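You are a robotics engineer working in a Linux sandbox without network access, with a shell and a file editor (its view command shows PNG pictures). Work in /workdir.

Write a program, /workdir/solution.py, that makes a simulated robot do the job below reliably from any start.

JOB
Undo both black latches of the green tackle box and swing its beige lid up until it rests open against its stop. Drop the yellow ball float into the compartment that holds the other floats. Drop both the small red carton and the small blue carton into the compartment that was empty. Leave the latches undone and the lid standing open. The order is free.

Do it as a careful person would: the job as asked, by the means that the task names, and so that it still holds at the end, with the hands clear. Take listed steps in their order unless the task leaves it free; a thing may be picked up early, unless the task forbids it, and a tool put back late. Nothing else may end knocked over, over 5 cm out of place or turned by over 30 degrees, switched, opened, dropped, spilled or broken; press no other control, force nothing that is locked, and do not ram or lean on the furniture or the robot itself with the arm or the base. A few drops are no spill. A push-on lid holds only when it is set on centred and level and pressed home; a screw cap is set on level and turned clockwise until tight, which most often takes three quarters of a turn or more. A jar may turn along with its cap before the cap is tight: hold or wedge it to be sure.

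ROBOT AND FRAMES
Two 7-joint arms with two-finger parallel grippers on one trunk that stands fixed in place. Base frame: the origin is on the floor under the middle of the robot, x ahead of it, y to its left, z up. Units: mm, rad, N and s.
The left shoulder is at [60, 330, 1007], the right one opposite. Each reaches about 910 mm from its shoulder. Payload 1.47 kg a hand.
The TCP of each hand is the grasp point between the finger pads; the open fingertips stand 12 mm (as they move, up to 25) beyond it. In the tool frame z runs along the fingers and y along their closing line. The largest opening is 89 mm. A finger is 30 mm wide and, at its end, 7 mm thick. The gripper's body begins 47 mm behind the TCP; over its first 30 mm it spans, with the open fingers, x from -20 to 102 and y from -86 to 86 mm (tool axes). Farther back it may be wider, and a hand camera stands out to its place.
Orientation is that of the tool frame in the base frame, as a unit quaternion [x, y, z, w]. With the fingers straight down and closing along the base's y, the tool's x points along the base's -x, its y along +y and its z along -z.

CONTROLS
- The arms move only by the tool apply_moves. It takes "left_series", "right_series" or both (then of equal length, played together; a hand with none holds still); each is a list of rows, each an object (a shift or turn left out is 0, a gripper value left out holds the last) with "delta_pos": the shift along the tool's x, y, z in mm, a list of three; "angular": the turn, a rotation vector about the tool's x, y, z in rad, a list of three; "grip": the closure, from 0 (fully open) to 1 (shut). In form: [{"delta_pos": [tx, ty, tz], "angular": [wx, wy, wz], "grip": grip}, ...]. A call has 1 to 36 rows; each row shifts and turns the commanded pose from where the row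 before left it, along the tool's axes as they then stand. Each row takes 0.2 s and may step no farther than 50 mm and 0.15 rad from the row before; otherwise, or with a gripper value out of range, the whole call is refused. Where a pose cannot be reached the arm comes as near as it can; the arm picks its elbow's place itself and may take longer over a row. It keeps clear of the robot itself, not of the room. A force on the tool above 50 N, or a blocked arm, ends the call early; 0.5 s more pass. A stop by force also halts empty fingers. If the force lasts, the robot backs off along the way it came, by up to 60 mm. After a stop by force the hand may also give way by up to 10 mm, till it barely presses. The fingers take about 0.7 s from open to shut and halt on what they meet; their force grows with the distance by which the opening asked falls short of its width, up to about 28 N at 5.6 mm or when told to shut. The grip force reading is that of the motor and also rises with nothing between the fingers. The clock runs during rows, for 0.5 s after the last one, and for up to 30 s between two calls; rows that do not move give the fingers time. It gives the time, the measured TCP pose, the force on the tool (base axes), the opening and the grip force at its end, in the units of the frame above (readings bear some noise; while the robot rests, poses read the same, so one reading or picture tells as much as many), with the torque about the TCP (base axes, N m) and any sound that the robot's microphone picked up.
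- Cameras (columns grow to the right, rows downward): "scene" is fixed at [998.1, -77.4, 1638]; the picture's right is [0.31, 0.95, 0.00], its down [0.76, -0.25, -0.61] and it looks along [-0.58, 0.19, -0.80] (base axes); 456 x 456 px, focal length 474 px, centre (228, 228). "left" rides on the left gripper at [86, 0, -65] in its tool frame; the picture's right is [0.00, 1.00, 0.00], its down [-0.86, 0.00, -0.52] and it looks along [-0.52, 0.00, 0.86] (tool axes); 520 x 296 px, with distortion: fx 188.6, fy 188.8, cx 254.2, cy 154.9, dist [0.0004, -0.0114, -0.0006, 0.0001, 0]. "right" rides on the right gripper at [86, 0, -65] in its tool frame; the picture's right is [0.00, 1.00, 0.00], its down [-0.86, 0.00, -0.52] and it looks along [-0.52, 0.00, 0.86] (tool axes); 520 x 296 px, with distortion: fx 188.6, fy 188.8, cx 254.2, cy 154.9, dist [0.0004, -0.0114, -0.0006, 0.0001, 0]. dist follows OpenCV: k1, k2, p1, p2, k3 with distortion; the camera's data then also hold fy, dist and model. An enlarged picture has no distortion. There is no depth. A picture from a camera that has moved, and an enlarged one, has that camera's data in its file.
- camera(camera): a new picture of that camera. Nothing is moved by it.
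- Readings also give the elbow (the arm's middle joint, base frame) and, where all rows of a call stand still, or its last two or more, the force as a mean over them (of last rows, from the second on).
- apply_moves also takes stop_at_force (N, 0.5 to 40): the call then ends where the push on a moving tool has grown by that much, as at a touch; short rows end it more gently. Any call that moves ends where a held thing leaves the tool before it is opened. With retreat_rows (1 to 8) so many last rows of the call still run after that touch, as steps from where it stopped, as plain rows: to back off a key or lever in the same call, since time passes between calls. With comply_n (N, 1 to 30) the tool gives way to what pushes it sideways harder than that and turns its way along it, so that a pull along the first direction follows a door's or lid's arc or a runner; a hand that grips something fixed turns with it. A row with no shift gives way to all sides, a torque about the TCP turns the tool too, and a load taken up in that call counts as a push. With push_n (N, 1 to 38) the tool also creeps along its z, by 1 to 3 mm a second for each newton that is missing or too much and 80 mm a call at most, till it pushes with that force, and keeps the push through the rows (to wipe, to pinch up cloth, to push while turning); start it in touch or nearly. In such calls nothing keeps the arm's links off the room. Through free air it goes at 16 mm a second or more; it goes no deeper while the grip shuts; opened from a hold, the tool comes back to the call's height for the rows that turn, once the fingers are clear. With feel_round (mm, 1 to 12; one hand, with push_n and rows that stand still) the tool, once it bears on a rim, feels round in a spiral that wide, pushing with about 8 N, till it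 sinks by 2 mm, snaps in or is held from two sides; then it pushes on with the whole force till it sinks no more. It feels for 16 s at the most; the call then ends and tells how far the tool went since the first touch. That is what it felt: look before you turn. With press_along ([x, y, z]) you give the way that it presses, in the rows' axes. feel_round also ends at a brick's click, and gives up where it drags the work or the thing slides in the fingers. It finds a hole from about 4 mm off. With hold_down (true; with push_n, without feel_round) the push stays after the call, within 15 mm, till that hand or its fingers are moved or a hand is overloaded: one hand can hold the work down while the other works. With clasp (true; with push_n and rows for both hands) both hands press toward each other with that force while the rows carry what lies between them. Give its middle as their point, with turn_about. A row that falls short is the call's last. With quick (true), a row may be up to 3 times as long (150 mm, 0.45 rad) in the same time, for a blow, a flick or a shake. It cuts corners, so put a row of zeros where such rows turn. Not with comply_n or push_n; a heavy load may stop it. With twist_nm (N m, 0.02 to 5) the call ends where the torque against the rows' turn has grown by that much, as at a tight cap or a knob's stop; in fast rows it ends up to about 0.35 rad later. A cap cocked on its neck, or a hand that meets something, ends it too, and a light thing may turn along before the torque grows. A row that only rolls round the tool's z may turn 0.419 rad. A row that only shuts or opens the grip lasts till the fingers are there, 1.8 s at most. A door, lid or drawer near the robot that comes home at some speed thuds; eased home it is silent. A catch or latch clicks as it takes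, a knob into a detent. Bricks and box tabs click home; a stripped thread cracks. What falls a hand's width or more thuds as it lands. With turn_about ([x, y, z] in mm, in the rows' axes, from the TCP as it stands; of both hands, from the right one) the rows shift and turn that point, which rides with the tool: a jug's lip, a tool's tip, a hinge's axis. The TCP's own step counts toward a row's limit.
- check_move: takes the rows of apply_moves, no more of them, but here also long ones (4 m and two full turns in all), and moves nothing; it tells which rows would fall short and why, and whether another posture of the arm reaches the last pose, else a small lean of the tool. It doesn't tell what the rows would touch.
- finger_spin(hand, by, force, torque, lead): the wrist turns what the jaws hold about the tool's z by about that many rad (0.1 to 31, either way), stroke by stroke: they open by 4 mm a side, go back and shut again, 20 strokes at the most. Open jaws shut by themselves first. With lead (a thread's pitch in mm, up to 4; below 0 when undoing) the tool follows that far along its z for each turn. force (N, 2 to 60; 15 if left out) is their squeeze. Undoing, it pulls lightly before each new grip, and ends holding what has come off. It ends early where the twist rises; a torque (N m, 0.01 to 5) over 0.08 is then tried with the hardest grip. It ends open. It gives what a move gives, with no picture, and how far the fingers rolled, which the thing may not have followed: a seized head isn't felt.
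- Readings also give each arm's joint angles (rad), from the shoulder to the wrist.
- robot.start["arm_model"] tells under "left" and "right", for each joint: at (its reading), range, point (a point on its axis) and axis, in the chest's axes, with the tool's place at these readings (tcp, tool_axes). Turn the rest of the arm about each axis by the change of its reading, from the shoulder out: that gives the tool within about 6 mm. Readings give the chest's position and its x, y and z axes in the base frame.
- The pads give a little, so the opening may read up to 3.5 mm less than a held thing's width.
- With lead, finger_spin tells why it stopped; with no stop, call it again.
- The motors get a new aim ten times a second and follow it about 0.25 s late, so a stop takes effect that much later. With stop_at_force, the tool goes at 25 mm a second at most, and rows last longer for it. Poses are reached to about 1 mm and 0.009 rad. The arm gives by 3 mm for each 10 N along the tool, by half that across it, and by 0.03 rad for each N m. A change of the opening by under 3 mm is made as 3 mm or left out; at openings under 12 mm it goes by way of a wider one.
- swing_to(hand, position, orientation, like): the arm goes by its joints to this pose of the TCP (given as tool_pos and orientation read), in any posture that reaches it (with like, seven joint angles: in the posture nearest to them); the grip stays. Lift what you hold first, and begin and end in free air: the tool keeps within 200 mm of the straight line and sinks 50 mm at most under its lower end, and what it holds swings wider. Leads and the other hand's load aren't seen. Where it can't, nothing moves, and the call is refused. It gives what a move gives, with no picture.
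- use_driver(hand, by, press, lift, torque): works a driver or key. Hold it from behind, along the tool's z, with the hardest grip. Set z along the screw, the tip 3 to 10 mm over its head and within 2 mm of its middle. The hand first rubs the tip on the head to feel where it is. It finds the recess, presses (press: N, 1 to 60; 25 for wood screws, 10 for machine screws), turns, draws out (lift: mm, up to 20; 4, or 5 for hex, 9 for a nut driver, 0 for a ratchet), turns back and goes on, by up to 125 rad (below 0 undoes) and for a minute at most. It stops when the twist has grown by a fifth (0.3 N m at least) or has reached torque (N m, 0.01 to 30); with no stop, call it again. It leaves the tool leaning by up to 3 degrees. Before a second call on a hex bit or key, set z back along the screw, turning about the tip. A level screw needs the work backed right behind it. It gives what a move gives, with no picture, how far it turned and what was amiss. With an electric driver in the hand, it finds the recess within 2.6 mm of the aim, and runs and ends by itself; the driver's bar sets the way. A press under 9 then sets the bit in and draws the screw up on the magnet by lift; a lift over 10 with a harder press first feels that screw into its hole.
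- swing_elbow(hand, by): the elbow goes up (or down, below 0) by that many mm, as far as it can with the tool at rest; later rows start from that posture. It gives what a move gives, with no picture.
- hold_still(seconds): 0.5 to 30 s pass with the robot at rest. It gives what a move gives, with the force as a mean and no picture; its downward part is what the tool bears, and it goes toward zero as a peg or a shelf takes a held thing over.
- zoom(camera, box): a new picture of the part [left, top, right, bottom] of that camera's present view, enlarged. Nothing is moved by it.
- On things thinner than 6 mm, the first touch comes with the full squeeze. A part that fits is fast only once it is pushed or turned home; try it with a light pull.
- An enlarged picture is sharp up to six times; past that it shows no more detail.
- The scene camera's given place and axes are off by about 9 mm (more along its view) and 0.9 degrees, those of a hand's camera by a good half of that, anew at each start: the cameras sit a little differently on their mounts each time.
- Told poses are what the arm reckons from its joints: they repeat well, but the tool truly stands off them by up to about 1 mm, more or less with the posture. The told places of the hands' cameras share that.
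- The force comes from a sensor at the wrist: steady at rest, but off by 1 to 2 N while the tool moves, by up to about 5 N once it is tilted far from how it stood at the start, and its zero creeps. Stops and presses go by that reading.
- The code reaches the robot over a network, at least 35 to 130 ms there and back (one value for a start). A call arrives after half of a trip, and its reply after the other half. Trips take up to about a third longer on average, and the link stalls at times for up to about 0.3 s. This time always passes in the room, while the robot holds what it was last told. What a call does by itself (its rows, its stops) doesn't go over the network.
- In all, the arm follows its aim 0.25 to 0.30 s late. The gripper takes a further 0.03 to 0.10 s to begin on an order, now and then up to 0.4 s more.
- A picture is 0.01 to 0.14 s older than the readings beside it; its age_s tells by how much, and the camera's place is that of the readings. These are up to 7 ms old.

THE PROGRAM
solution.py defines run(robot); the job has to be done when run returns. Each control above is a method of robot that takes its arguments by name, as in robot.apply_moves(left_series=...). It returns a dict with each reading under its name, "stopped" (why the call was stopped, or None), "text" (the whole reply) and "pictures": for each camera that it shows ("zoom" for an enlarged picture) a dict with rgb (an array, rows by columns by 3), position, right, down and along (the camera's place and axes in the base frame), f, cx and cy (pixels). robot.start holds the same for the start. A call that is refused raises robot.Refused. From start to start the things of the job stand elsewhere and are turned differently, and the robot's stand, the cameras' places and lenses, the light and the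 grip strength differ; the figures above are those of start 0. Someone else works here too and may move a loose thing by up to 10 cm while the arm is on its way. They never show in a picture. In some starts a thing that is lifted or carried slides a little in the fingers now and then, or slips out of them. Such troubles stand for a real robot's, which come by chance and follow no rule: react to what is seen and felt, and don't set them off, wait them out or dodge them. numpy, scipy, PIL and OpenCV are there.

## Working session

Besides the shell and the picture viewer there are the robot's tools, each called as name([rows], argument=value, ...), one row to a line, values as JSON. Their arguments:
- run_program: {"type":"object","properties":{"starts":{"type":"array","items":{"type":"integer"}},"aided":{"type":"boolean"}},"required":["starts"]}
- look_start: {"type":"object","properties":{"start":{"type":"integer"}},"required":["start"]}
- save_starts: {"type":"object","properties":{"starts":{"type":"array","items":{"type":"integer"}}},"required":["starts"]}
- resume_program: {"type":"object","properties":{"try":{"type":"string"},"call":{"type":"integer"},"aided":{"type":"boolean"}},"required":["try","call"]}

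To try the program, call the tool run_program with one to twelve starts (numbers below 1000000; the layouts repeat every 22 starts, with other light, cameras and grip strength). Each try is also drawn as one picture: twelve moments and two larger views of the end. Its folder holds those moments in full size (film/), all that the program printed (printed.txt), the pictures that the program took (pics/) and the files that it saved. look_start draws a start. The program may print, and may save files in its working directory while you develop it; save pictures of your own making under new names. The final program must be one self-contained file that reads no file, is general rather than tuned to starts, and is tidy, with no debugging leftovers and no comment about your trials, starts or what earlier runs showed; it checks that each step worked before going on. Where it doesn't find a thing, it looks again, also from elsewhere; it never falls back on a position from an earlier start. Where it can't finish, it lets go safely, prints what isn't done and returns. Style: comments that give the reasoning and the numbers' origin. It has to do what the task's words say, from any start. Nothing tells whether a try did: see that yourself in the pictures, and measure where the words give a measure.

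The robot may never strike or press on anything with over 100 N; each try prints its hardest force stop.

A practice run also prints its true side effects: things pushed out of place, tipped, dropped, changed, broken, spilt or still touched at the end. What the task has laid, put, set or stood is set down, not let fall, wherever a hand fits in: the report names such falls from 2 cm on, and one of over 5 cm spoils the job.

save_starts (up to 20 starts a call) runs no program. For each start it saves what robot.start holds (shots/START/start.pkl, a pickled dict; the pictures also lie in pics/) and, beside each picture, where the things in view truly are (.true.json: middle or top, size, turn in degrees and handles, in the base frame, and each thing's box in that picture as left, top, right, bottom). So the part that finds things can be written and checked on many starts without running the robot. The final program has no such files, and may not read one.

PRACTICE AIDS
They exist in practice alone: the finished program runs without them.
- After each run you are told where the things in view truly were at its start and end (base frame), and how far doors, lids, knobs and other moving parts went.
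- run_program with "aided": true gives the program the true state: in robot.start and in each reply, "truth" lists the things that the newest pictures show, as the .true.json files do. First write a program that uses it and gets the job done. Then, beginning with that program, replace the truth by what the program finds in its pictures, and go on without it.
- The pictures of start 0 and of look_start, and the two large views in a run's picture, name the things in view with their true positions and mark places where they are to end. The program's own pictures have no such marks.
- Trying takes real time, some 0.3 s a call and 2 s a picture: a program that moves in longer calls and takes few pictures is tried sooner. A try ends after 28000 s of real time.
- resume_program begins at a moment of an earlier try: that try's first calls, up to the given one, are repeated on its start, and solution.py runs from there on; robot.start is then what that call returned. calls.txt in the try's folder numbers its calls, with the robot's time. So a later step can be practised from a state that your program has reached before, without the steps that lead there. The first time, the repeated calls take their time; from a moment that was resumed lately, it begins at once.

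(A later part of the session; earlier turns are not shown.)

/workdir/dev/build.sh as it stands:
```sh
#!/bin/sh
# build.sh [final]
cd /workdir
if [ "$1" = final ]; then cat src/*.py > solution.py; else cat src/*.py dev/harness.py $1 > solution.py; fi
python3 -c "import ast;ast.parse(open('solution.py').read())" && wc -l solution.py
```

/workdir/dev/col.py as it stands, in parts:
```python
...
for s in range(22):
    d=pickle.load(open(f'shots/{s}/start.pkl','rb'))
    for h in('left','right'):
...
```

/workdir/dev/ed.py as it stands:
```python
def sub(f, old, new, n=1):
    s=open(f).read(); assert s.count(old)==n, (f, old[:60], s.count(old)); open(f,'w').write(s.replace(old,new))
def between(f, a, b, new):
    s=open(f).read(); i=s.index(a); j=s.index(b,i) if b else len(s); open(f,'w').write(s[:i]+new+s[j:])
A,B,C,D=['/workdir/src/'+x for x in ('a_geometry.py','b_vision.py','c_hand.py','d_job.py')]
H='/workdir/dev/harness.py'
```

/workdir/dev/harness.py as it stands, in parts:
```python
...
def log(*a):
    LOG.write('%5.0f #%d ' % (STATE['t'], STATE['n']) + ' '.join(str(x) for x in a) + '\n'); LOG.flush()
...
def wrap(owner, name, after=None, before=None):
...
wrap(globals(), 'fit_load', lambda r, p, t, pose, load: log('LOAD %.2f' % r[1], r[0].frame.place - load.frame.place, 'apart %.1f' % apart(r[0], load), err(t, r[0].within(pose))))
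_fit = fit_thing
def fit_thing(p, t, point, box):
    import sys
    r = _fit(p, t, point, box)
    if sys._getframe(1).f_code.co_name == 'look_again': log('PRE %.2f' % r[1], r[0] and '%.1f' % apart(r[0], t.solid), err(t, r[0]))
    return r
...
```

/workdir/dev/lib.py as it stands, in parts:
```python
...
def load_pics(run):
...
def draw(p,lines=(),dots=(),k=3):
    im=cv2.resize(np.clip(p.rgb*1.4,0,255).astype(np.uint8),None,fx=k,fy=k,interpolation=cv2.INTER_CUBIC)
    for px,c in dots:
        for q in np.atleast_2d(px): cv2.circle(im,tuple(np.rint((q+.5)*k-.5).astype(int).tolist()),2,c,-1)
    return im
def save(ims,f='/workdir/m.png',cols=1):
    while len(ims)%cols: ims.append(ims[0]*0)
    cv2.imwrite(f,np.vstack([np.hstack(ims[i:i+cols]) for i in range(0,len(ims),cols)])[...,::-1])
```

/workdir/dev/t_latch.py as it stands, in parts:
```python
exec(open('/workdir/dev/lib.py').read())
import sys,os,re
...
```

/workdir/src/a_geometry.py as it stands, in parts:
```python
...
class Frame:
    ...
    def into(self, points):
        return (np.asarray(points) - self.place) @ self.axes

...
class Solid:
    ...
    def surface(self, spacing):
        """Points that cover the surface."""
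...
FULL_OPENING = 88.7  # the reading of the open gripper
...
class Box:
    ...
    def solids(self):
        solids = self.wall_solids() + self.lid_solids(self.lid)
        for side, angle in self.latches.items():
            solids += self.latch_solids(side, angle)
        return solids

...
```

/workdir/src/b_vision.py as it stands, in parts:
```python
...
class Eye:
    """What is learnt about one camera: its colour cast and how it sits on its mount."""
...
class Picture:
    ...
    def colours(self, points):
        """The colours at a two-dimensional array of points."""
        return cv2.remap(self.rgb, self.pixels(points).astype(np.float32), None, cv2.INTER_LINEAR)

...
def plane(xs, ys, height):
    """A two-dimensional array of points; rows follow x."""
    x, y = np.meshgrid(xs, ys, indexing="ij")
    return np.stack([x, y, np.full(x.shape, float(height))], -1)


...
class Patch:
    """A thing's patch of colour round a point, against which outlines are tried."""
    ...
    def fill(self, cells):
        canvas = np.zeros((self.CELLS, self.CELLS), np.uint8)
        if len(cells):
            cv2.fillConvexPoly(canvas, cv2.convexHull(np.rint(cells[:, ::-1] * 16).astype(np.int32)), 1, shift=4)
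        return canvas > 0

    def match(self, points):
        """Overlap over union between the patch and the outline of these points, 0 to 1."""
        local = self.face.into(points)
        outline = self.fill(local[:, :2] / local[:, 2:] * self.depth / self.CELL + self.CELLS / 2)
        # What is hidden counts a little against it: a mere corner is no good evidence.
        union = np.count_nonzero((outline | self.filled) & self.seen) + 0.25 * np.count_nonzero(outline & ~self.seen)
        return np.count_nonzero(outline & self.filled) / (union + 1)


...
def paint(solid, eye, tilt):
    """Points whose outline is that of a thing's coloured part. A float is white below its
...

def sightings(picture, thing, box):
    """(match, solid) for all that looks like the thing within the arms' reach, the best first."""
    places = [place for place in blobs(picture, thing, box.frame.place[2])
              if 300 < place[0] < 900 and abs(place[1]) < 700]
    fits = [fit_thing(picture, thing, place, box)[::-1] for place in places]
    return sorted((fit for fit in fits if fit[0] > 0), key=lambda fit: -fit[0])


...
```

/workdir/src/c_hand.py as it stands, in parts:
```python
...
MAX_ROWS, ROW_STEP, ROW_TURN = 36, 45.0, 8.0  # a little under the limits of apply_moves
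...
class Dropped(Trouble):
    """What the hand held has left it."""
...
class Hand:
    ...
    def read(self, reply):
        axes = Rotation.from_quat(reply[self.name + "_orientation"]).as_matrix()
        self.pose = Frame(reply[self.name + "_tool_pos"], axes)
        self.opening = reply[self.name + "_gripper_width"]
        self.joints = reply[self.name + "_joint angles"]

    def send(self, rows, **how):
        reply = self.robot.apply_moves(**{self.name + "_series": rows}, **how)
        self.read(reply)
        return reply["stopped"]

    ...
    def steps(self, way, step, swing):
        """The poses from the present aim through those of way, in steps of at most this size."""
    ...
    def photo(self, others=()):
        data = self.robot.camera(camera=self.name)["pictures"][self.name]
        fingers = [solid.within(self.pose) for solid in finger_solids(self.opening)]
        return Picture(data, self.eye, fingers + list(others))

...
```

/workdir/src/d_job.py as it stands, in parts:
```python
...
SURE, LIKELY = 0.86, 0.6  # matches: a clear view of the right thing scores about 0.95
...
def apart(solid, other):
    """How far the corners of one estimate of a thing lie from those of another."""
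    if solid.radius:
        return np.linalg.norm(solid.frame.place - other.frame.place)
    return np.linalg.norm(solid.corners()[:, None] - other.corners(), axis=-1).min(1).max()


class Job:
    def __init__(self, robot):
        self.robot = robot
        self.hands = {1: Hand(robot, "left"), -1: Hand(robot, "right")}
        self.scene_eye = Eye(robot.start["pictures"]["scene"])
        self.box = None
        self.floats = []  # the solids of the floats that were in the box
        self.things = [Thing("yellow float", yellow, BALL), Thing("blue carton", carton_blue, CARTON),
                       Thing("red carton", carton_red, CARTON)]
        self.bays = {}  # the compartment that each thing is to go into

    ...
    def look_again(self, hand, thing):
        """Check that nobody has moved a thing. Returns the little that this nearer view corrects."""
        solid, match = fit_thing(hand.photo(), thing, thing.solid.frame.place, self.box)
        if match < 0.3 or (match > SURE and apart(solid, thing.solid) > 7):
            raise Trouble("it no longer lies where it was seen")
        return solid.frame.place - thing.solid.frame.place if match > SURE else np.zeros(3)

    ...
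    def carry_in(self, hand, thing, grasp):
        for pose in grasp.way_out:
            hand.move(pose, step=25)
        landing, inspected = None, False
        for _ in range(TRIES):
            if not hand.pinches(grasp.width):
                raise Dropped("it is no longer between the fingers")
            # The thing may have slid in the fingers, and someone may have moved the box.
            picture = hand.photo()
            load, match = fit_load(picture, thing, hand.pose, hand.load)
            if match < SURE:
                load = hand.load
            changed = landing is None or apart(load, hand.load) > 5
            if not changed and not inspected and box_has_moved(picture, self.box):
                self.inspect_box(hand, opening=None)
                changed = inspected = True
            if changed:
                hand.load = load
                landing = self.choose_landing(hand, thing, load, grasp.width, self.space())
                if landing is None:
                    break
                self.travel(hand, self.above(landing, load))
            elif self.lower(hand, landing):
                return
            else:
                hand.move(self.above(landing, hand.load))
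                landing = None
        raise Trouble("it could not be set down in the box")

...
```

```bash
cd /workdir
f() { awk -v a=$2 -v b=$3 '$1>=a && $1<=b' runs/027_start$1/log.txt | grep -v "  seen\|  CHECK\|LANDING" | sed -E 's/q \[[^]]*\]//; s/ +/ /g' | cut -c1-200; }; f 12 250 288; echo; f 15 246 300
```

```text
 252 #148 mv l 10 [399.7, 330.2, 1107.1] F [-0.1, 0.6, 0.3] w 88.4 0.1 
 255 #151 mv r 6 [536.1, -286.9, 930.4] F [0.1, 0.0, 0.4] w 88.8 0.1 
 255 #152 LOCATED blue carton [ 541.5 -286.2 770.3] 0.89 err [ 0.5 -1.2 0.3] yaw 1 tilt 0 bay None
 255 #154 GRASP right [ 541.5 -286.2 788. ] [ 0. 0. -93.1] 36.0 54 1
 255 #154 >> pick
 263 #156 mv r 11 [541.3, -286.3, 848.3] F [0.1, 0.0, 0.2] w 54.0 0.1 
 263 #157 PRE 0.92 3.5 err [-1.2 1.2 0.3] yaw -0 tilt 0
 264 #158 mv r 1 [539.4, -283.4, 833.2] F [0.0, 0.1, 0.1] w 54.0 0.0 
 267 #159 mv r 2 [539.3, -283.7, 788.2] F [-0.2, 0.0, 0.5] w 54.0 0.0 
 267 #160 PRE 0.97 1.2 err [-1.7 1.4 0.3] yaw -0 tilt 0
 269 #161 mv r 1 [539.2, -283.6, 788.4] F [-0.1, 0.0, 0.4] w 35.6 7.9 
 269 #161 >> put
 270 #162 mv r 4 [539.2, -283.3, 874.9] F [-0.5, 0.0, -0.3] w 35.6 7.0 
 270 #163 LOAD 0.90 [-1.3 0. 0.5] apart 1.7 err [ 0.7 0.3 -0.7] yaw -0 tilt 0
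 276 #166 mv r 6 [630.1, -156.3, 877.8] F [-0.1, -0.4, 0.4] w 32.4 0.2 ['stopped in row 4 (right hand): the held thing left the tool; the commanded pose is now the measured one']
 276 #166 >> release
 278 #167 mv r 1 [629.9, -156.2, 878.0] F [-0.3, 0.1, 0.1] w 44.4 0.1 
 278 #168 mv r 1 [629.9, -156.2, 878.1] F [-0.2, 0.0, 0.2] w 44.4 0.0 
 278 #168 PRINT trying the blue carton again, since it slipped out of the right hand
 281 #170 mv r 9 [399.7, -330.4, 1107.1] F [-0.1, 0.0, 0.5] w 44.4 0.0 
 286 #173 mv r 8 [629.7, -161.4, 933.3] F [-0.1, 0.2, 0.4] w 88.8 0.0 

 246 #151 mv r 5 [506.1, -397.9, 930.1] F [0.5, 0.4, 0.4] w 88.8 0.2 
 246 #152 LOCATED blue carton [ 510.4 -392.4 769.3] 0.93 err [-1.6 1.6 -0.7] yaw -0 tilt 0 bay None
 246 #154 GRASP right [ 510.4 -392.4 787.1] [ 0. 0. -16.1] 36.0 54 1
 246 #154 >> pick
 252 #156 mv r 2 [511.7, -392.9, 848.1] F [0.5, 0.2, 0.6] w 54.0 0.0 
 252 #157 PRE 0.86 1.3 err [-2.5 2.1 -0.7] yaw 0 tilt 0
 253 #158 mv r 1 [510.3, -392.3, 832.3] F [0.4, 0.1, 0.5] w 54.0 0.2 
 256 #159 mv r 2 [510.3, -392.7, 787.3] F [0.3, 0.2, 0.4] w 54.0 0.0 
 256 #160 PRE 0.62 2.3 err [-0.3 1.5 -0.7] yaw -0 tilt 0
 257 #161 mv r 1 [510.1, -392.8, 787.2] F [0.4, 0.2, 0.5] w 35.5 6.0 
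 257 #161 >> put
 258 #162 mv r 4 [509.6, -392.4, 875.0] F [0.3, 0.1, -0.1] w 35.5 6.2 
 258 #163 LOAD 0.42 [-2.4 0. -0.2] apart 4.7 err [-0.7 0.8 -0.7] yaw 1 tilt 0
 265 #166 mv r 12 [589.8, -256.2, 876.9] F [0.3, -0.5, -0.1] w 32.8 0.1 ['stopped in row 6 (right hand): the held thing left the tool; the commanded pose is now the measured one']
 265 #166 >> release
 266 #167 mv r 1 [590.2, -256.2, 876.7] F [0.3, 0.1, 0.2] w 44.0 0.0 
 267 #168 mv r 1 [590.2, -256.2, 876.8] F [0.3, 0.0, 0.2] w 44.0 0.1 
 267 #168 PRINT trying the blue carton again, since it slipped out of the right hand
 270 #170 mv r 7 [399.6, -330.2, 1106.8] F [0.3, 0.2, 0.3] w 44.0 0.1 
 274 #173 mv r 6 [586.5, -257.6, 929.5] F [0.2, 0.0, 0.0] w 88.8 0.1 
 277 #176 mv r 3 [522.5, -327.1, 925.9] F [0.1, 0.1, -0.2] w 88.8 0.1 
 277 #177 LOCATED blue carton [ 557.9 -322.3 769.3] 0.88 err [-1.1 1.7 -0.7] yaw 0 tilt 0 bay None
 277 #179 GRASP right [ 557.9 -322.3 787.1] [ 0. 0. -35.8] 36.0 54 1
 277 #179 >> pick
 284 #181 mv r 4 [557.5, -323.1, 847.0] F [0.2, 0.1, 0.6] w 54.0 0.0 
 284 #182 PRE 0.86 1.4 err [-0.9 1.1 -0.7] yaw -1 tilt 0
 285 #183 mv r 1 [558.6, -323.5, 832.0] F [0.1, 0.0, 0.5] w 54.0 0.1 
 287 #184 mv r 2 [558.3, -323.6, 787.5] F [0.4, -0.1, 0.6] w 54.0 0.0 
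 287 #185 PRE 0.81 1.0 err [-0.2 1.4 -0.7] yaw 1 tilt 0
 288 #186 mv r 1 [557.8, -323.7, 787.4] F [0.3, 0.2, 0.6] w 35.5 6.0 
 288 #186 >> put
 290 #187 mv r 4 [558.2, -323.8, 875.0] F [0.3, 0.0, 0.4] w 32.8 0.0 ['stopped in row 4 (right hand): the held thing left the tool; the commanded pose is now the measured one']
 290 #187 >> release
 291 #188 mv r 1 [558.4, -323.7, 874.9] F [0.4, 0.1, 0.2] w 44.0 0.0 
 292 #189 mv r 1 [558.4, -323.7, 874.9] F [0.4, 0.0, 0.2] w 44.0 0.0 
 292 #189 PRINT trying the blue carton again, since it slipped out of the right hand
 294 #191 mv r 7 [399.8, -330.5, 1106.3] F [0.4, 0.1, -0.2] w 44.0 0.1 
 297 #194 mv r 6 [553.9, -323.7, 928.9] F [0.2, -0.1, 0.5] w 88.5 0.1 
 297 #195 LOCATED blue carton [ 556.3 -320.3 769.3] 0.92 err [-1.7 1.7 -0.7] yaw 0 tilt 0 bay None
 297 #197 GRASP right [ 556.3 -320.3 787.1] [ 0. 0. -34.7] 36.0 54 1
 297 #197 >> pick
```

```bash
cd /workdir && f() { awk -v a=$2 -v b=$3 '$1>=a && $1<=b' runs/027_start$1/log.txt | grep -v "  seen\|  CHECK\|LANDING" | sed -E 's/q \[[^]]*\]//; s/ +/ /g' | cut -c1-170; }; f 14 262 294; echo; for r in runs/02[0237]_*; do grep -B1 ">> put" $r/log.txt | grep mv | sed -E 's/.* w ([0-9.]+) ([0-9.]+).*/\1:\2/' | tr '\n' ' '; echo $r; done
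```

```text
 265 #158 mv l 10 [399.5, 330.2, 1106.9] F [0.2, -0.1, -0.5] w 88.4 0.0 
 269 #161 mv r 8 [676.9, -274.2, 932.6] F [0.0, -0.5, -0.1] w 88.4 0.1 
 269 #162 LOCATED blue carton [ 680.9 -264.3 770.4] 0.91 err [-0.1 -0.3 0.4] yaw 0 tilt 0 bay None
 269 #164 GRASP right [ 680.9 -264.3 788.1] [ 0. 0. -4.5] 36.0 54 1
 269 #164 >> pick
 275 #166 mv r 2 [680.4, -264.9, 848.8] F [0.1, -0.4, -0.2] w 54.5 0.0 
 275 #167 PRE 0.92 0.9 err [ 0.2 -1. 0.4] yaw 1 tilt 0
 277 #168 mv r 1 [680.6, -264.4, 833.3] F [0.0, -0.4, -0.2] w 54.5 0.1 
 280 #169 mv r 2 [680.5, -264.5, 787.9] F [-0.1, -0.4, 0.0] w 54.5 0.1 
 280 #170 PRE 0.76 73.9 err [-6.4 -2.3 8.4] yaw 13 tilt 0
 281 #171 mv r 1 [680.7, -264.5, 788.1] F [-0.1, -0.4, -0.1] w 33.6 0.0 
 282 #172 mv r 1 [680.7, -264.5, 788.2] F [-0.2, -0.4, 0.0] w 54.5 0.2 
 284 #173 mv r 2 [680.6, -264.3, 848.8] F [0.1, -0.4, -0.1] w 54.5 0.1 
 284 #173 PRINT trying the blue carton again, since the grip missed it
 286 #175 mv r 9 [398.5, -330.8, 1107.6] F [-0.4, -0.7, 0.4] w 54.5 0.1 
 291 #178 mv r 8 [676.8, -268.7, 932.3] F [-0.1, -0.8, -0.5] w 88.4 0.1 
 294 #181 mv r 3 [587.6, -306.5, 927.6] F [0.0, -0.5, -0.1] w 88.4 0.1 

29.9:17.8 35.7:10.4 35.7:10.0 runs/020_start0
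31.3:17.8 36.0:7.3 35.5:7.0 35.5:7.3 runs/022_start1
31.7:19.0 35.6:6.4 35.6:7.1 runs/022_start10
31.6:18.1 35.6:8.3 35.6:7.9 runs/022_start13
31.6:18.2 35.6:6.6 52.7:8.3 runs/022_start2
31.1:18.0 35.6:6.8 35.6:7.0 runs/022_start20
31.1:18.2 31.1:17.9 35.6:8.1 35.6:7.3 runs/022_start3
30.3:17.5 36.0:7.6 51.7:7.0 runs/023_start11
31.6:18.6 35.5:6.8 51.7:7.3 runs/023_start21
30.4:18.4 29.9:18.7 29.9:18.4 29.9:17.8 29.9:18.0 29.9:18.8 35.5:6.3 36.0:7.9 29.9:18.4 29.9:18.1 29.9:18.2 29.9:18.6 29.9:18.0 29.9:18.3 runs/023_start5
30.4:18.1 36.0:7.4 36.0:6.5 runs/023_start6
30.4:18.5 35.7:6.2 36.0:6.7 35.7:4.7 51.6:6.3 runs/023_start7
31.6:19.2 31.3:18.8 35.7:7.0 35.7:7.5 runs/023_start8
31.6:16.0 35.6:7.9 36.0:6.7 35.6:6.4 runs/027_start12
30.7:18.8 35.7:5.1 35.7:7.4 runs/027_start14
31.5:18.4 35.5:6.0 35.5:6.0 35.5:5.6 35.5:6.5 runs/027_start15
31.5:18.9 35.7:6.9 35.7:7.9 runs/027_start16
30.4:17.8 35.5:5.1 35.5:6.9 runs/027_start27
31.3:18.2 35.6:7.1 35.9:6.9 runs/027_start9
```

```bash
cd /workdir && cat > dev/t_top.py <<'E'
exec(open('/workdir/dev/lib.py').read())
ims=[]
for s in (9,12):
    st=pickle.load(open(f'shots/{s}/start.pkl','rb')); d=st['pictures']['scene']; p=Picture(d,Eye(d))
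    xs,ys=np.arange(1050,250,-2.),np.arange(650,-650,-2.)
    im=np.clip(p.colours(plane(xs,ys,760))*1.3,0,255).astype(np.uint8).copy()
    for x in (400,450,500): cv2.line(im,(0,(1050-x)//2),(40,(1050-x)//2),(255,255,0),1); cv2.putText(im,str(x),(42,(1050-x)//2+4),0,.4,(255,255,0))
    ims.append(im)
P={p.n:p for p in load_pics('027_start15')}
for n in (160,163):
    im=np.zeros((400,650,3),np.uint8); im[:296,:520]=draw(P[n],k=1); ims.append(im)
save(ims,cols=2)
E
python3 dev/t_top.py
```

```text
(no output)
```

View /workdir/m.png

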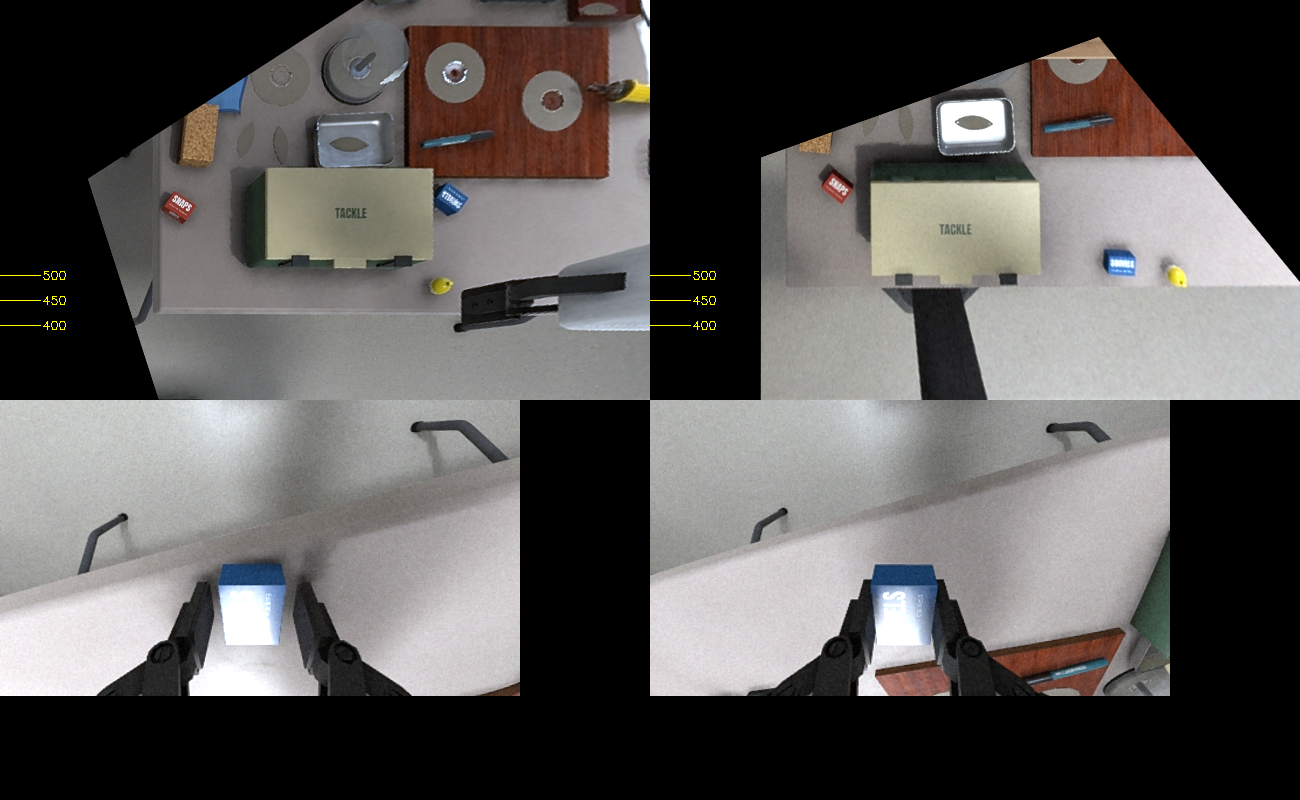

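```bash
cd /workdir && python3 - <<'E'
exec(open('dev/ed.py').read())
sub(B,'''    def match(self, points):
        """Overlap over union between the patch and the outline of these points, 0 to 1."""
        local = self.face.into(points)
        outline = self.fill(local[:, :2] / local[:, 2:] * self.depth / self.CELL + self.CELLS / 2)
''','''    def outline(self, points):
        local = self.face.into(points)
        return self.fill(local[:, :2] / local[:, 2:] * self.depth / self.CELL + self.CELLS / 2)

    def lacks(self, points):
        """The share of these points' outline that is in plain view and yet bare."""
        outline = self.outline(points)
        return np.count_nonzero(outline & self.seen & ~self.filled) / (np.count_nonzero(outline) + 1)

    def match(self, points):
        """Overlap over union between the patch and the outline of these points, 0 to 1."""
        outline = self.outline(points)
''')
sub(B,'''def sightings(picture, thing, box):''','''def is_gone(picture, thing, box):
    """Whether a thing's place is plainly bare. A float on its side leaves half of it without paint."""
    patch = Patch(picture, thing.colour, thing.solid.frame.place, box.solids())
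    return patch.lacks(thing.solid.surface(4)) > (0.9 if thing.solid.radius else 0.6)


def sightings(picture, thing, box):''')
sub(D,'''        solid, match = fit_thing(hand.photo(), thing, thing.solid.frame.place, self.box)
        if match < 0.3 or (match > SURE and apart(solid, thing.solid) > 7):
''','''        picture = hand.photo()
        solid, match = fit_thing(picture, thing, thing.solid.frame.place, self.box)
        if is_gone(picture, thing, self.box) or (match > SURE and apart(solid, thing.solid) > 7):
''')
sub(H,"_fit = fit_thing\n","wrap(Patch, 'lacks', lambda r, *a: log('LACKS %.2f' % r))\n_fit = fit_thing\n")
E
cat > dev/e_drop.py <<'E'

# practice only: let go of the float and the red carton once, in mid-carry
_travel = Job.travel; _carry = Job.carry_in; CUR = []; DONE = set()
def carry_in(self, hand, thing, grasp):
    CUR[:] = [thing]; return _carry(self, hand, thing, grasp)
Job.carry_in = carry_in
def travel(self, hand, goal, opening=None):
    if hand.load is not None and CUR and CUR[0].name not in DONE and CUR[0].name != 'blue carton':
        name = CUR[0].name; DONE.add(name)
        rng = np.random.default_rng(int(abs(self.robot.start['left_tool_pos'][0] * 10)) + len(name))
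        y = rng.uniform(0, 170) if name == 'red carton' else rng.uniform(-290, -100)
        rows, poses = hand.rows([goal], ROW_STEP, ROW_TURN), hand.steps([goal], ROW_STEP, ROW_TURN)
        k = int(np.argmin([abs(self.box.frame.into(p.place)[1] - y) for p in poses[:-1]]))
        rows[k]['grip'] = 1 - (hand.opening + 8) / FULL_OPENING
        hand.send(rows[:k + 2]); hand.aim = hand.pose
        log('INJECTED', name, self.box.frame.into(poses[k].place))
        raise Dropped('injected')
    return _travel(self, hand, goal, opening)
Job.travel = travel
E
dev/build.sh dev/e_drop.py
```

```text
1615 solution.py
```

run_program(starts=[17,18,19,4,46,47], aided=true)

```text
start 17: the program ran to its end; ended at 449 s after 304 calls; force stops 0; side effects: none; picture: runs/028_start17/film.png
truly, at the start (base frame, mm): left tackle box latch middle [561.0, 195.0, 823.0], turned to -0.0 degrees (shut 0.0, open 80.0); right tackle box latch middle [561.0, 5.0, 823.0], turned to -0.0 degrees (shut 0.0, open 80.0); tackle box lid middle [649.0, 100.0, 827.0], turned to -0.0 degrees (shut 0.0, open 104.0); fishing float middle [546.0, -150.0, 778.0], turned -3.0 degrees; carton of swivels middle [557.0, -438.0, 770.0], turned 99.0 degrees; carton of snaps middle [718.0, 297.0, 770.0], turned 14.0 degrees
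truly, at the end (base frame, mm): left tackle box latch middle [551.0, 191.0, 807.0], turned to 80.0 degrees (shut 0.0, open 80.0); right tackle box latch middle [553.0, 1.0, 807.0], turned to 80.0 degrees (shut 0.0, open 80.0); tackle box lid middle [773.0, 99.0, 906.0], turned to 104.0 degrees (shut 0.0, open 104.0); fishing float middle [662.0, 62.0, 778.0], turned 92.0 degrees; tackle box float compartment top [660.0, 97.0, 764.0], turned -89.0 degrees; carton of swivels middle [698.0, -11.0, 774.0], turned 92.0 degrees; tackle box flasher compartment top [662.0, -5.0, 764.0], turned -89.0 degrees; carton of snaps middle [683.0, 170.0, 781.0], turned 1.0 degrees; small lead sinker middle [597.0, 206.0, 770.0], turned -92.0 degrees; small lead sinker middle [626.0, 198.0, 770.0], turned -98.0 degrees; medium lead sinker middle [658.0, 206.0, 772.0], turned -79.0 degrees
truly, parts that move: left tackle box latch turns from 0 (shut) to 80 (open) degrees: -0 at the start, -0 to 80 on the way, 80 at the end; right tackle box latch turns from 0 (shut) to 80 (open) degrees: -0 at the start, -0 to 80 on the way, 80 at the end; tackle box lid turns from 0 (shut) to 104 (open) degrees: -0 at the start, -0 to 104 on the way, 104 at the end
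trying the yellow float again, since injected
trying the yellow float again, since the grip missed it
trying the yellow float again, since the grip missed it
trying the yellow float again, since the grip missed it
trying the red carton again, since injected
going on, though no grip on the red carton is clear and in reach
going on, though no grip on the red carton is clear and in reach
not done: putting in the red carton

start 18: the program ran to its end; ended at 469 s after 335 calls; force stops 0; side effects: none; picture: runs/028_start18/film.png
truly, at the start (base frame, mm): left tackle box latch middle [561.0, 95.0, 823.0], turned to -0.0 degrees (shut 0.0, open 80.0); right tackle box latch middle [561.0, -95.0, 823.0], turned to -0.0 degrees (shut 0.0, open 80.0); tackle box lid middle [649.0, 0.0, 827.0], turned to -0.0 degrees (shut 0.0, open 104.0); fishing float middle [552.0, -299.0, 778.0], turned 35.0 degrees; carton of swivels middle [539.0, -431.0, 770.0], turned 105.0 degrees; carton of snaps middle [718.0, 275.0, 770.0], turned 87.0 degrees
truly, at the end (base frame, mm): left tackle box latch middle [550.0, 95.0, 807.0], turned to 80.0 degrees (shut 0.0, open 80.0); right tackle box latch middle [548.0, -95.0, 807.0], turned to 80.0 degrees (shut 0.0, open 80.0); tackle box lid middle [770.0, -2.0, 906.0], turned to 104.0 degrees (shut 0.0, open 104.0); fishing float middle [595.0, -123.0, 778.0], turned 146.0 degrees; tackle box float compartment top [657.0, -2.0, 764.0], turned -91.0 degrees; carton of swivels middle [693.0, -111.0, 774.0], turned 90.0 degrees; tackle box flasher compartment top [656.0, -104.0, 764.0], turned -91.0 degrees; carton of snaps middle [694.0, -2.0, 784.0], turned 89.0 degrees; small lead sinker middle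 [596.0, 109.0, 770.0], turned -93.0 degrees
truly, parts that move: left tackle box latch turns from 0 (shut) to 80 (open) degrees: -0 at the start, -0 to 80 on the way, 80 at the end; right tackle box latch turns from 0 (shut) to 80 (open) degrees: -0 at the start, -0 to 80 on the way, 80 at the end; tackle box lid turns from 0 (shut) to 104 (open) degrees: -0 at the start, -0 to 104 on the way, 104 at the end
trying the yellow float again, since injected
going on, though the yellow float was not found
trying the red carton again, since injected
going on, though the red carton was not found
going on, though the yellow float was not found
going on, though the red carton was not found
not done: putting in the yellow float, putting in the red carton

start 19: the program ran to its end; ended at 590 s after 462 calls; force stops 0; side effects: float on the floor; picture: runs/028_start19/film.png
truly, at the start (base frame, mm): left tackle box latch middle [561.0, 195.0, 823.0], turned to -0.0 degrees (shut 0.0, open 80.0); right tackle box latch middle [561.0, 5.0, 823.0], turned to -0.0 degrees (shut 0.0, open 80.0); tackle box lid middle [649.0, 100.0, 827.0], turned to -0.0 degrees (shut 0.0, open 104.0); fishing float middle [552.0, -109.0, 778.0], turned -103.0 degrees; carton of swivels middle [691.0, -358.0, 770.0], turned 33.0 degrees; carton of snaps middle [691.0, 380.0, 770.0], turned 103.0 degrees
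truly, at the end (base frame, mm): left tackle box latch middle [547.0, 191.0, 807.0], turned to 80.0 degrees (shut 0.0, open 80.0); right tackle box latch middle [555.0, 1.0, 807.0], turned to 80.0 degrees (shut 0.0, open 80.0); tackle box lid middle [772.0, 105.0, 906.0], turned to 104.0 degrees (shut 0.0, open 104.0); tackle box float compartment top [660.0, 100.0, 764.0], turned -88.0 degrees; carton of swivels middle [691.0, -358.0, 770.0], turned 33.0 degrees; tackle box flasher compartment top [664.0, -2.0, 764.0], turned -88.0 degrees; carton of snaps middle [673.0, 231.0, 796.0], turned 120.0 degrees; small lead sinker middle [593.0, 207.0, 770.0], turned -90.0 degrees; small lead sinker middle [623.0, 200.0, 770.0], turned -97.0 degrees; medium lead sinker middle [654.0, 209.0, 772.0], turned -78.0 degrees
truly, parts that move: left tackle box latch turns from 0 (shut) to 80 (open) degrees: -0 at the start, -0 to 80 on the way, 80 at the end; right tackle box latch turns from 0 (shut) to 80 (open) degrees: -0 at the start, -0 to 80 on the way, 80 at the end; tackle box lid turns from 0 (shut) to 104 (open) degrees: -0 at the start, -0 to 104 on the way, 104 at the end
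trying the yellow float again, since injected
going on, though the yellow float was not found
going on, though the blue carton was not found
trying the red carton again, since injected
going on, though no grip on the red carton is clear and in reach
going on, though the yellow float was not found
going on, though the blue carton was not found
trying the red carton again, since the fingers met something on the way down
trying the red carton again, since the fingers met something on the way down
trying the red carton again, since the fingers met something on the way down
trying the red carton again, since the fingers met something on the way down
trying the red carton again, since the fingers met something on the way down
trying the red carton again, since the fingers met something on the way down
not done: putting in the yellow float, putting in the blue carton, putting in the red carton

start 4: the program ran to its end; ended at 417 s after 302 calls; force stops 0; side effects: none; picture: runs/028_start4/film.png
truly, at the start (base frame, mm): left tackle box latch middle [561.0, 195.0, 823.0], turned to -0.0 degrees (shut 0.0, open 80.0); right tackle box latch middle [561.0, 5.0, 823.0], turned to -0.0 degrees (shut 0.0, open 80.0); tackle box lid middle [649.0, 100.0, 827.0], turned to -0.0 degrees (shut 0.0, open 104.0); fishing float middle [548.0, -362.0, 778.0], turned -136.0 degrees; carton of swivels middle [579.0, -447.0, 770.0], turned 170.0 degrees; carton of snaps middle [609.0, 318.0, 770.0], turned -6.0 degrees
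truly, at the end (base frame, mm): left tackle box latch middle [552.0, 189.0, 807.0], turned to 80.0 degrees (shut 0.0, open 80.0); right tackle box latch middle [557.0, -1.0, 807.0], turned to 80.0 degrees (shut 0.0, open 80.0); tackle box lid middle [776.0, 99.0, 906.0], turned to 104.0 degrees (shut 0.0, open 104.0); fishing float middle [641.0, -234.0, 774.0], turned 111.0 degrees; tackle box float compartment top [663.0, 96.0, 764.0], turned -89.0 degrees; carton of swivels middle [703.0, -17.0, 774.0], turned -88.0 degrees; tackle box flasher compartment top [665.0, -6.0, 764.0], turned -89.0 degrees; carton of snaps middle [660.0, 272.0, 778.0], turned 6.0 degrees; small lead sinker middle [598.0, 204.0, 770.0], turned -91.0 degrees; small lead sinker middle [628.0, 196.0, 770.0], turned -98.0 degrees; medium lead sinker middle [659.0, 205.0, 772.0], turned -79.0 degrees
truly, parts that move: left tackle box latch turns from 0 (shut) to 80 (open) degrees: -0 at the start, -0 to 80 on the way, 80 at the end; right tackle box latch turns from 0 (shut) to 80 (open) degrees: -0 at the start, -0 to 80 on the way, 80 at the end; tackle box lid turns from 0 (shut) to 104 (open) degrees: -0 at the start, -0 to 104 on the way, 104 at the end
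trying the yellow float again, since injected
going on, though the yellow float was not found
trying the red carton again, since the fingers met something on the way down
trying the red carton again, since injected
going on, though no grip on the red carton is clear and in reach
going on, though the yellow float was not found
going on, though no grip on the red carton is clear and in reach
not done: putting in the yellow float, putting in the red carton

start 46: the program ran to its end; ended at 397 s after 246 calls; force stops 0; side effects: none; picture: runs/028_start46/film.png
truly, at the start (base frame, mm): left tackle box latch middle [561.0, 145.0, 823.0], turned to -0.0 degrees (shut 0.0, open 80.0); right tackle box latch middle [561.0, -45.0, 823.0], turned to -0.0 degrees (shut 0.0, open 80.0); tackle box lid middle [649.0, 50.0, 827.0], turned to -0.0 degrees (shut 0.0, open 104.0); fishing float middle [704.0, -279.0, 778.0], turned -114.0 degrees; carton of swivels middle [501.0, -407.0, 770.0], turned 56.0 degrees; carton of snaps middle [639.0, 248.0, 770.0], turned 31.0 degrees
truly, at the end (base frame, mm): left tackle box latch middle [551.0, 144.0, 807.0], turned to 80.0 degrees (shut 0.0, open 80.0); right tackle box latch middle [554.0, -46.0, 807.0], turned to 80.0 degrees (shut 0.0, open 80.0); tackle box lid middle [774.0, 52.0, 906.0], turned to 104.0 degrees (shut 0.0, open 104.0); fishing float middle [722.0, 71.0, 780.0], turned -124.0 degrees; tackle box float compartment top [661.0, 50.0, 764.0], turned -89.0 degrees; carton of swivels middle [700.0, -58.0, 774.0], turned 91.0 degrees; tackle box flasher compartment top [663.0, -52.0, 764.0], turned -89.0 degrees; carton of snaps middle [635.0, 121.0, 778.0], turned 1.0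 degrees; small lead sinker middle [597.0, 159.0, 770.0], turned -91.0 degrees; small lead sinker middle [627.0, 154.0, 770.0], turned -97.0 degrees
truly, parts that move: left tackle box latch turns from 0 (shut) to 80 (open) degrees: -0 at the start, -0 to 80 on the way, 80 at the end; right tackle box latch turns from 0 (shut) to 80 (open) degrees: -0 at the start, -0 to 80 on the way, 80 at the end; tackle box lid turns from 0 (shut) to 104 (open) degrees: -0 at the start, -0 to 104 on the way, 104 at the end
trying the yellow float again, since injected
trying the red carton again, since injected
trying the red carton again, since the fingers met something on the way down
going on, though no grip on the red carton is clear and in reach
going on, though no grip on the red carton is clear and in reach
not done: putting in the red carton

start 47: the program ran to its end; ended at 468 s after 321 calls; force stops 0; side effects: carton on the floor; picture: runs/028_start47/film.png
truly, at the start (base frame, mm): left tackle box latch middle [561.0, 145.0, 823.0], turned to -0.0 degrees (shut 0.0, open 80.0); right tackle box latch middle [561.0, -45.0, 823.0], turned to -0.0 degrees (shut 0.0, open 80.0); tackle box lid middle [649.0, 50.0, 827.0], turned to -0.0 degrees (shut 0.0, open 104.0); fishing float middle [524.0, -117.0, 778.0], turned 65.0 degrees; carton of swivels middle [518.0, -210.0, 770.0], turned 115.0 degrees; carton of snaps middle [508.0, 211.0, 770.0], turned 146.0 degrees
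truly, at the end (base frame, mm): 
truly, parts that move: left tackle box latch turns from 0 (shut) to 80 (open) degrees: -0 at the start, -0 to 80 on the way, 80 at the end; right tackle box latch turns from 0 (shut) to 80 (open) degrees: -0 at the start, -0 to 80 on the way, 80 at the end; tackle box lid turns from 0 (shut) to 104 (open) degrees: -0 at the start, -0 to 104 on the way, 104 at the end
trying the yellow float again, since injected
going on, though no grip on the yellow float is clear and in reach
trying the red carton again, since injected
going on, though the red carton was not found
going on, though no grip on the yellow float is clear and in reach
going on, though the red carton was not found
not done: putting in the yellow float, putting in the red carton
```

```bash
cd /workdir; for d in runs/028_*; do echo == $d; grep "INJECTED\|LOCATED\|PRINT" $d/log.txt | sed -E 's/ +/ /g' | awk '/INJECTED/{p=1} p' | grep -v "blue carton\|since injected" | cut -c1-130 | head -14; done
```

```text
== runs/028_start17
 210 #126 INJECTED yellow float [ -96.7 -211. 116.8]
 228 #140 LOCATED yellow float [ 564.6 -121.6 774.1] 0.89 err [1.6 3.4 3.1] yaw 0 tilt 105 bay None
 241 #151 PRINT trying the yellow float again, since the grip missed it
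 248 #157 LOCATED yellow float [ 564. -121.1 774.1] 0.92 err [-0. 3.9 3.1] yaw 0 tilt 105 bay None
 263 #168 PRINT trying the yellow float again, since the grip missed it
 270 #174 LOCATED yellow float [ 563.1 -121.6 774.1] 0.90 err [0.1 3.4 3.1] yaw 0 tilt 105 bay None
 286 #185 PRINT trying the yellow float again, since the grip missed it
 294 #191 LOCATED yellow float [ 561.7 -121.3 774.1] 0.90 err [-0.3 3.7 3.1] yaw 0 tilt 105 bay None
 332 #218 LOCATED yellow float [660.5 63.1 778.1] 0.86 err [-1.5 0.1 3.1] yaw 0 tilt 105 bay 0.0
 382 #251 LOCATED red carton [717. 295.5 769.1] 0.91 err [-1. -1.5 -0.9] yaw 1 tilt 0 bay None
 399 #264 INJECTED red carton [ 30.2 101.6 119.1]
 408 #272 LOCATED red carton [685.4 171.6 773.1] 0.91 err [ 2.4 1.6 -7.9] yaw 2 tilt 17 bay 102.0
 414 #275 PRINT going on, though no grip on the red carton is clear and in reach
 432 #290 LOCATED red carton [684.2 171.9 781.1] 0.94 err [1.2 1.9 0.1] yaw 1 tilt 17 bay 102.0
== runs/028_start18
 194 #114 INJECTED yellow float [ -39.7 -145.2 115.5]
 244 #156 PRINT going on, though the yellow float was not found
 292 #186 LOCATED red carton [717.4 274.5 769.2] 0.96 err [-0.6 -0.5 -0.8] yaw -1 tilt 0 bay None
 310 #199 INJECTED red carton [ 7.4 33.7 117.9]
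 369 #244 PRINT going on, though the red carton was not found
 412 #287 PRINT going on, though the yellow float was not found
 458 #324 PRINT going on, though the red carton was not found
 469 #335 PRINT not done: putting in the yellow float, putting in the red carton
== runs/028_start19
 220 #136 INJECTED yellow float [-116.8 -204.4 116.7]
 258 #172 PRINT going on, though the yellow float was not found
 316 #236 LOCATED red carton [690.7 380.8 770. ] 0.95 err [-0.3 0.8 -0. ] yaw 1 tilt 0 bay None
 337 #249 INJECTED red carton [ 38.5 147.6 115.9]
 358 #266 LOCATED red carton [682.4 234.3 790. ] 0.85 err [10.4 3.3 -6. ] yaw -64 tilt 59 bay 102.0
 362 #269 PRINT going on, though no grip on the red carton is clear and in reach
 395 #303 PRINT going on, though the yellow float was not found
 458 #367 LOCATED red carton [680.2 234.3 774. ] 0.89 err [ 8.2 3.3 -22. ] yaw -28 tilt 59 bay 102.0
 472 #375 PRINT trying the red carton again, since the fingers met something on the way down
 478 #381 LOCATED red carton [681.3 234.7 774. ] 0.89 err [ 8.3 3.7 -22. ] yaw -29 tilt 59 bay 102.0
 491 #389 PRINT trying the red carton again, since the fingers met something on the way down
 498 #395 LOCATED red carton [681.5 234.6 774. ] 0.89 err [ 8.5 3.6 -22. ] yaw -30 tilt 59 bay 102.0
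 512 #403 PRINT trying the red carton again, since the fingers met something on the way down
 518 #409 LOCATED red carton [681.3 234.7 774. ] 0.89 err [ 8.3 3.7 -22. ] yaw -30 tilt 59 bay 102.0
== runs/028_start4
 206 #126 INJECTED yellow float [ -49.1 -198.8 116.4]
 254 #168 PRINT going on, though the yellow float was not found
 299 #198 LOCATED red carton [607.9 318.6 769.7] 0.96 err [-1.1 0.6 -0.3] yaw -0 tilt 0 bay None
 311 #206 PRINT trying the red carton again, since the fingers met something on the way down
 319 #212 LOCATED red carton [635. 361.6 769.7] 0.98 err [-1. 0.6 -0.3] yaw 1 tilt 0 bay None
 334 #225 INJECTED red carton [-20.9 160.8 114.6]
 345 #236 LOCATED red carton [651.7 270.6 785.7] 0.89 err [-8.3 -1.4 7.7] yaw 5 tilt 90 bay None
 350 #239 PRINT going on, though no grip on the red carton is clear and in reach
 392 #279 PRINT going on, though the yellow float was not found
 401 #288 LOCATED red carton [650.7 270.3 785.7] 0.90 err [-9.3 -1.7 7.7] yaw -0 tilt 90 bay None
 406 #291 PRINT going on, though no grip on the red carton is clear and in reach
 417 #302 PRINT not done: putting in the yellow float, putting in the red carton
== runs/028_start46
 218 #126 INJECTED yellow float [ 23.5 -201.2 115.2]
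 230 #134 LOCATED yellow float [ 682.5 -121. 774.7] 0.93 err [-1.5 1. -0.3] yaw 0 tilt 0 bay None
 261 #155 LOCATED yellow float [724.6 74.2 778.7] 0.90 err [2.6 3.2 1.7] yaw 0 tilt 74 bay 0.0
 312 #185 LOCATED red carton [637.7 249.2 769.7] 0.93 err [-1.3 1.2 -0.3] yaw 1 tilt 0 bay None
 333 #198 INJECTED red carton [-24.7 78.9 116.1]
 344 #206 LOCATED red carton [625.8 122.6 789.7] 0.91 err [-9.2 1.6 11.7] yaw -5 tilt 12 bay 102.0
 356 #214 PRINT trying the red carton again, since the fingers met something on the way down
 364 #220 LOCATED red carton [634.8 123.4 773.7] 0.90 err [-0.2 2.4 -4.3] yaw -2 tilt 12 bay 102.0
 370 #223 PRINT going on, though no grip on the red carton is clear and in reach
 379 #232 LOCATED red carton [634.4 122.9 773.7] 0.90 err [-0.6 1.9 -4.3] yaw -2 tilt 12 bay 102.0
 385 #235 PRINT going on, though no grip on the red carton is clear and in reach
 396 #246 PRINT not done: putting in the red carton
== runs/028_start47
 219 #126 INJECTED yellow float [ -86.2 -106.6 116.9]
 237 #140 LOCATED yellow float [564.4 -78.8 774.8] 0.87 err [ 1.4 0.2 -0.2] yaw 0 tilt 42 bay None
 245 #143 PRINT going on, though no grip on the yellow float is clear and in reach
 289 #173 LOCATED red carton [508.6 210. 769.8] 0.94 err [ 0.6 -1. -0.2] yaw -0 tilt 0 bay None
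 306 #186 INJECTED red carton [-119.2 97.2 114.8]
 380 #249 PRINT going on, though the red carton was not found
 393 #261 LOCATED yellow float [565.4 -82.2 774.8] 0.91 err [ 2.4 -3.2 -0.2] yaw 0 tilt 42 bay None
 398 #264 PRINT going on, though no grip on the yellow float is clear and in reach
 458 #310 PRINT going on, though the red carton was not found
 468 #321 PRINT not done: putting in the yellow float, putting in the red carton
```

```bash
cd /workdir
cat > dev/e_firm.py <<'E'

SQUEEZE = 5.0
E
dev/build.sh dev/e_firm.py
```

```text
1598 solution.py
```

run_program(starts=[15,12], aided=true)

```text
start 15: the program ran to its end; ended at 330 s after 211 calls; force stops 0; side effects: none; picture: runs/029_start15/film.png
truly, at the start (base frame, mm): left tackle box latch middle [561.0, 145.0, 823.0], turned to -0.0 degrees (shut 0.0, open 80.0); right tackle box latch middle [561.0, -45.0, 823.0], turned to -0.0 degrees (shut 0.0, open 80.0); tackle box lid middle [649.0, 50.0, 827.0], turned to -0.0 degrees (shut 0.0, open 104.0); fishing float middle [545.0, -140.0, 778.0], turned -141.0 degrees; carton of swivels middle [512.0, -394.0, 770.0], turned 164.0 degrees; carton of snaps middle [549.0, 334.0, 770.0], turned 80.0 degrees
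truly, at the end (base frame, mm): left tackle box latch middle [553.0, 139.0, 807.0], turned to 80.0 degrees (shut 0.0, open 80.0); right tackle box latch middle [560.0, -51.0, 807.0], turned to 80.0 degrees (shut 0.0, open 80.0); tackle box lid middle [777.0, 52.0, 906.0], turned to 104.0 degrees (shut 0.0, open 104.0); fishing float middle [669.0, 20.0, 782.0], turned -137.0 degrees; tackle box float compartment top [664.0, 47.0, 764.0], turned -88.0 degrees; carton of swivels middle [711.0, -64.0, 774.0], turned 92.0 degrees; tackle box flasher compartment top [668.0, -55.0, 764.0], turned -88.0 degrees; carton of snaps middle [647.0, -60.0, 774.0], turned 77.0 degrees; small lead sinker middle [598.0, 155.0, 770.0], turned -90.0 degrees; small lead sinker middle [628.0, 147.0, 770.0], turned -97.0 degrees
truly, parts that move: left tackle box latch turns from 0 (shut) to 80 (open) degrees: -0 at the start, -0 to 80 on the way, 80 at the end; right tackle box latch turns from 0 (shut) to 80 (open) degrees: -0 at the start, -0 to 80 on the way, 80 at the end; tackle box lid turns from 0 (shut) to 104 (open) degrees: -0 at the start, -0 to 104 on the way, 104 at the end
all done

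start 12: the program ran to its end; ended at 341 s after 211 calls; force stops 0; side effects: none; picture: runs/029_start12/film.png
truly, at the start (base frame, mm): left tackle box latch middle [561.0, 145.0, 823.0], turned to -0.0 degrees (shut 0.0, open 80.0); right tackle box latch middle [561.0, -45.0, 823.0], turned to -0.0 degrees (shut 0.0, open 80.0); tackle box lid middle [649.0, 50.0, 827.0], turned to -0.0 degrees (shut 0.0, open 104.0); fishing float middle [519.0, -392.0, 778.0], turned 78.0 degrees; carton of swivels middle [541.0, -285.0, 770.0], turned -94.0 degrees; carton of snaps middle [694.0, 272.0, 770.0], turned -129.0 degrees
truly, at the end (base frame, mm): left tackle box latch middle [555.0, 140.0, 807.0], turned to 80.0 degrees (shut 0.0, open 80.0); right tackle box latch middle [555.0, -50.0, 807.0], turned to 80.0 degrees (shut 0.0, open 80.0); tackle box lid middle [776.0, 45.0, 906.0], turned to 104.0 degrees (shut 0.0, open 104.0); fishing float middle [710.0, 69.0, 782.0], turned 91.0 degrees; tackle box float compartment top [664.0, 44.0, 764.0], turned -90.0 degrees; carton of swivels middle [700.0, -66.0, 774.0], turned -88.0 degrees; tackle box flasher compartment top [664.0, -58.0, 764.0], turned -90.0 degrees; carton of snaps middle [639.0, -69.0, 774.0], turned -90.0 degrees; small lead sinker middle [601.0, 155.0, 770.0], turned -92.0 degrees; small lead sinker middle [631.0, 146.0, 770.0], turned -99.0 degrees
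truly, parts that move: left tackle box latch turns from 0 (shut) to 80 (open) degrees: -0 at the start, -0 to 80 on the way, 80 at the end; right tackle box latch turns from 0 (shut) to 80 (open) degrees: -0 at the start, -0 to 80 on the way, 80 at the end; tackle box lid turns from 0 (shut) to 104 (open) degrees: -0 at the start, -0 to 104 on the way, 104 at the end
all done
```

```bash
cd /workdir && for r in runs/029_*; do grep -B1 ">> put" $r/log.txt | grep mv | sed -E 's/.* w ([0-9.]+) ([0-9.]+).*/\1:\2/' | tr '\n' ' '; echo $r; grep "left the tool\|LOCATED blue" $r/log.txt | sed -E 's/q \[[^]]*\]//; s/ +/ /g' | cut -c1-120; done; grep -h LACKS runs/02[89]*/log.txt | awk '{print $4}' | sort | tr '\n' ' '
```

```text
31.6:16.2 35.6:12.9 35.6:13.1 runs/029_start12
 255 #152 LOCATED blue carton [ 541.3 -286.4 770. ] 0.90 err [ 0.3 -1.4 0. ] yaw 1 tilt 0 bay None
 290 #173 LOCATED blue carton [700.8 -67.3 774. ] 0.94 err [ 0.8 -1.3 0. ] yaw -1 tilt 0 bay -102.0
31.5:16.9 35.5:10.9 35.5:10.6 runs/029_start15
 253 #152 LOCATED blue carton [ 510.1 -393.3 769.7] 0.93 err [-1.9 0.7 -0.3] yaw -1 tilt 0 bay None
 285 #173 LOCATED blue carton [710.1 -61.8 773.7] 0.92 err [-0.9 2.2 -0.3] yaw 0 tilt 0 bay -102.0
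0.00 0.00 0.00 0.01 0.01 0.01 0.01 0.01 0.01 0.02 0.02 0.02 0.02 0.03 0.03 0.03 0.03 0.03 0.03 0.04 0.04 0.05 0.05 0.06 0.06 0.06 0.07 0.07 0.07 0.07 0.07 0.08 0.08 0.08 0.09 0.09 0.09 0.09 0.09 0.10 0.10 0.10 0.10 0.10 0.11 0.12 0.12 0.12 0.12 0.12 0.13 0.13 0.13 0.14 0.17 0.38 0.69 0.70 0.70 0.71 0.80 0.81 0.83 0.84 
```

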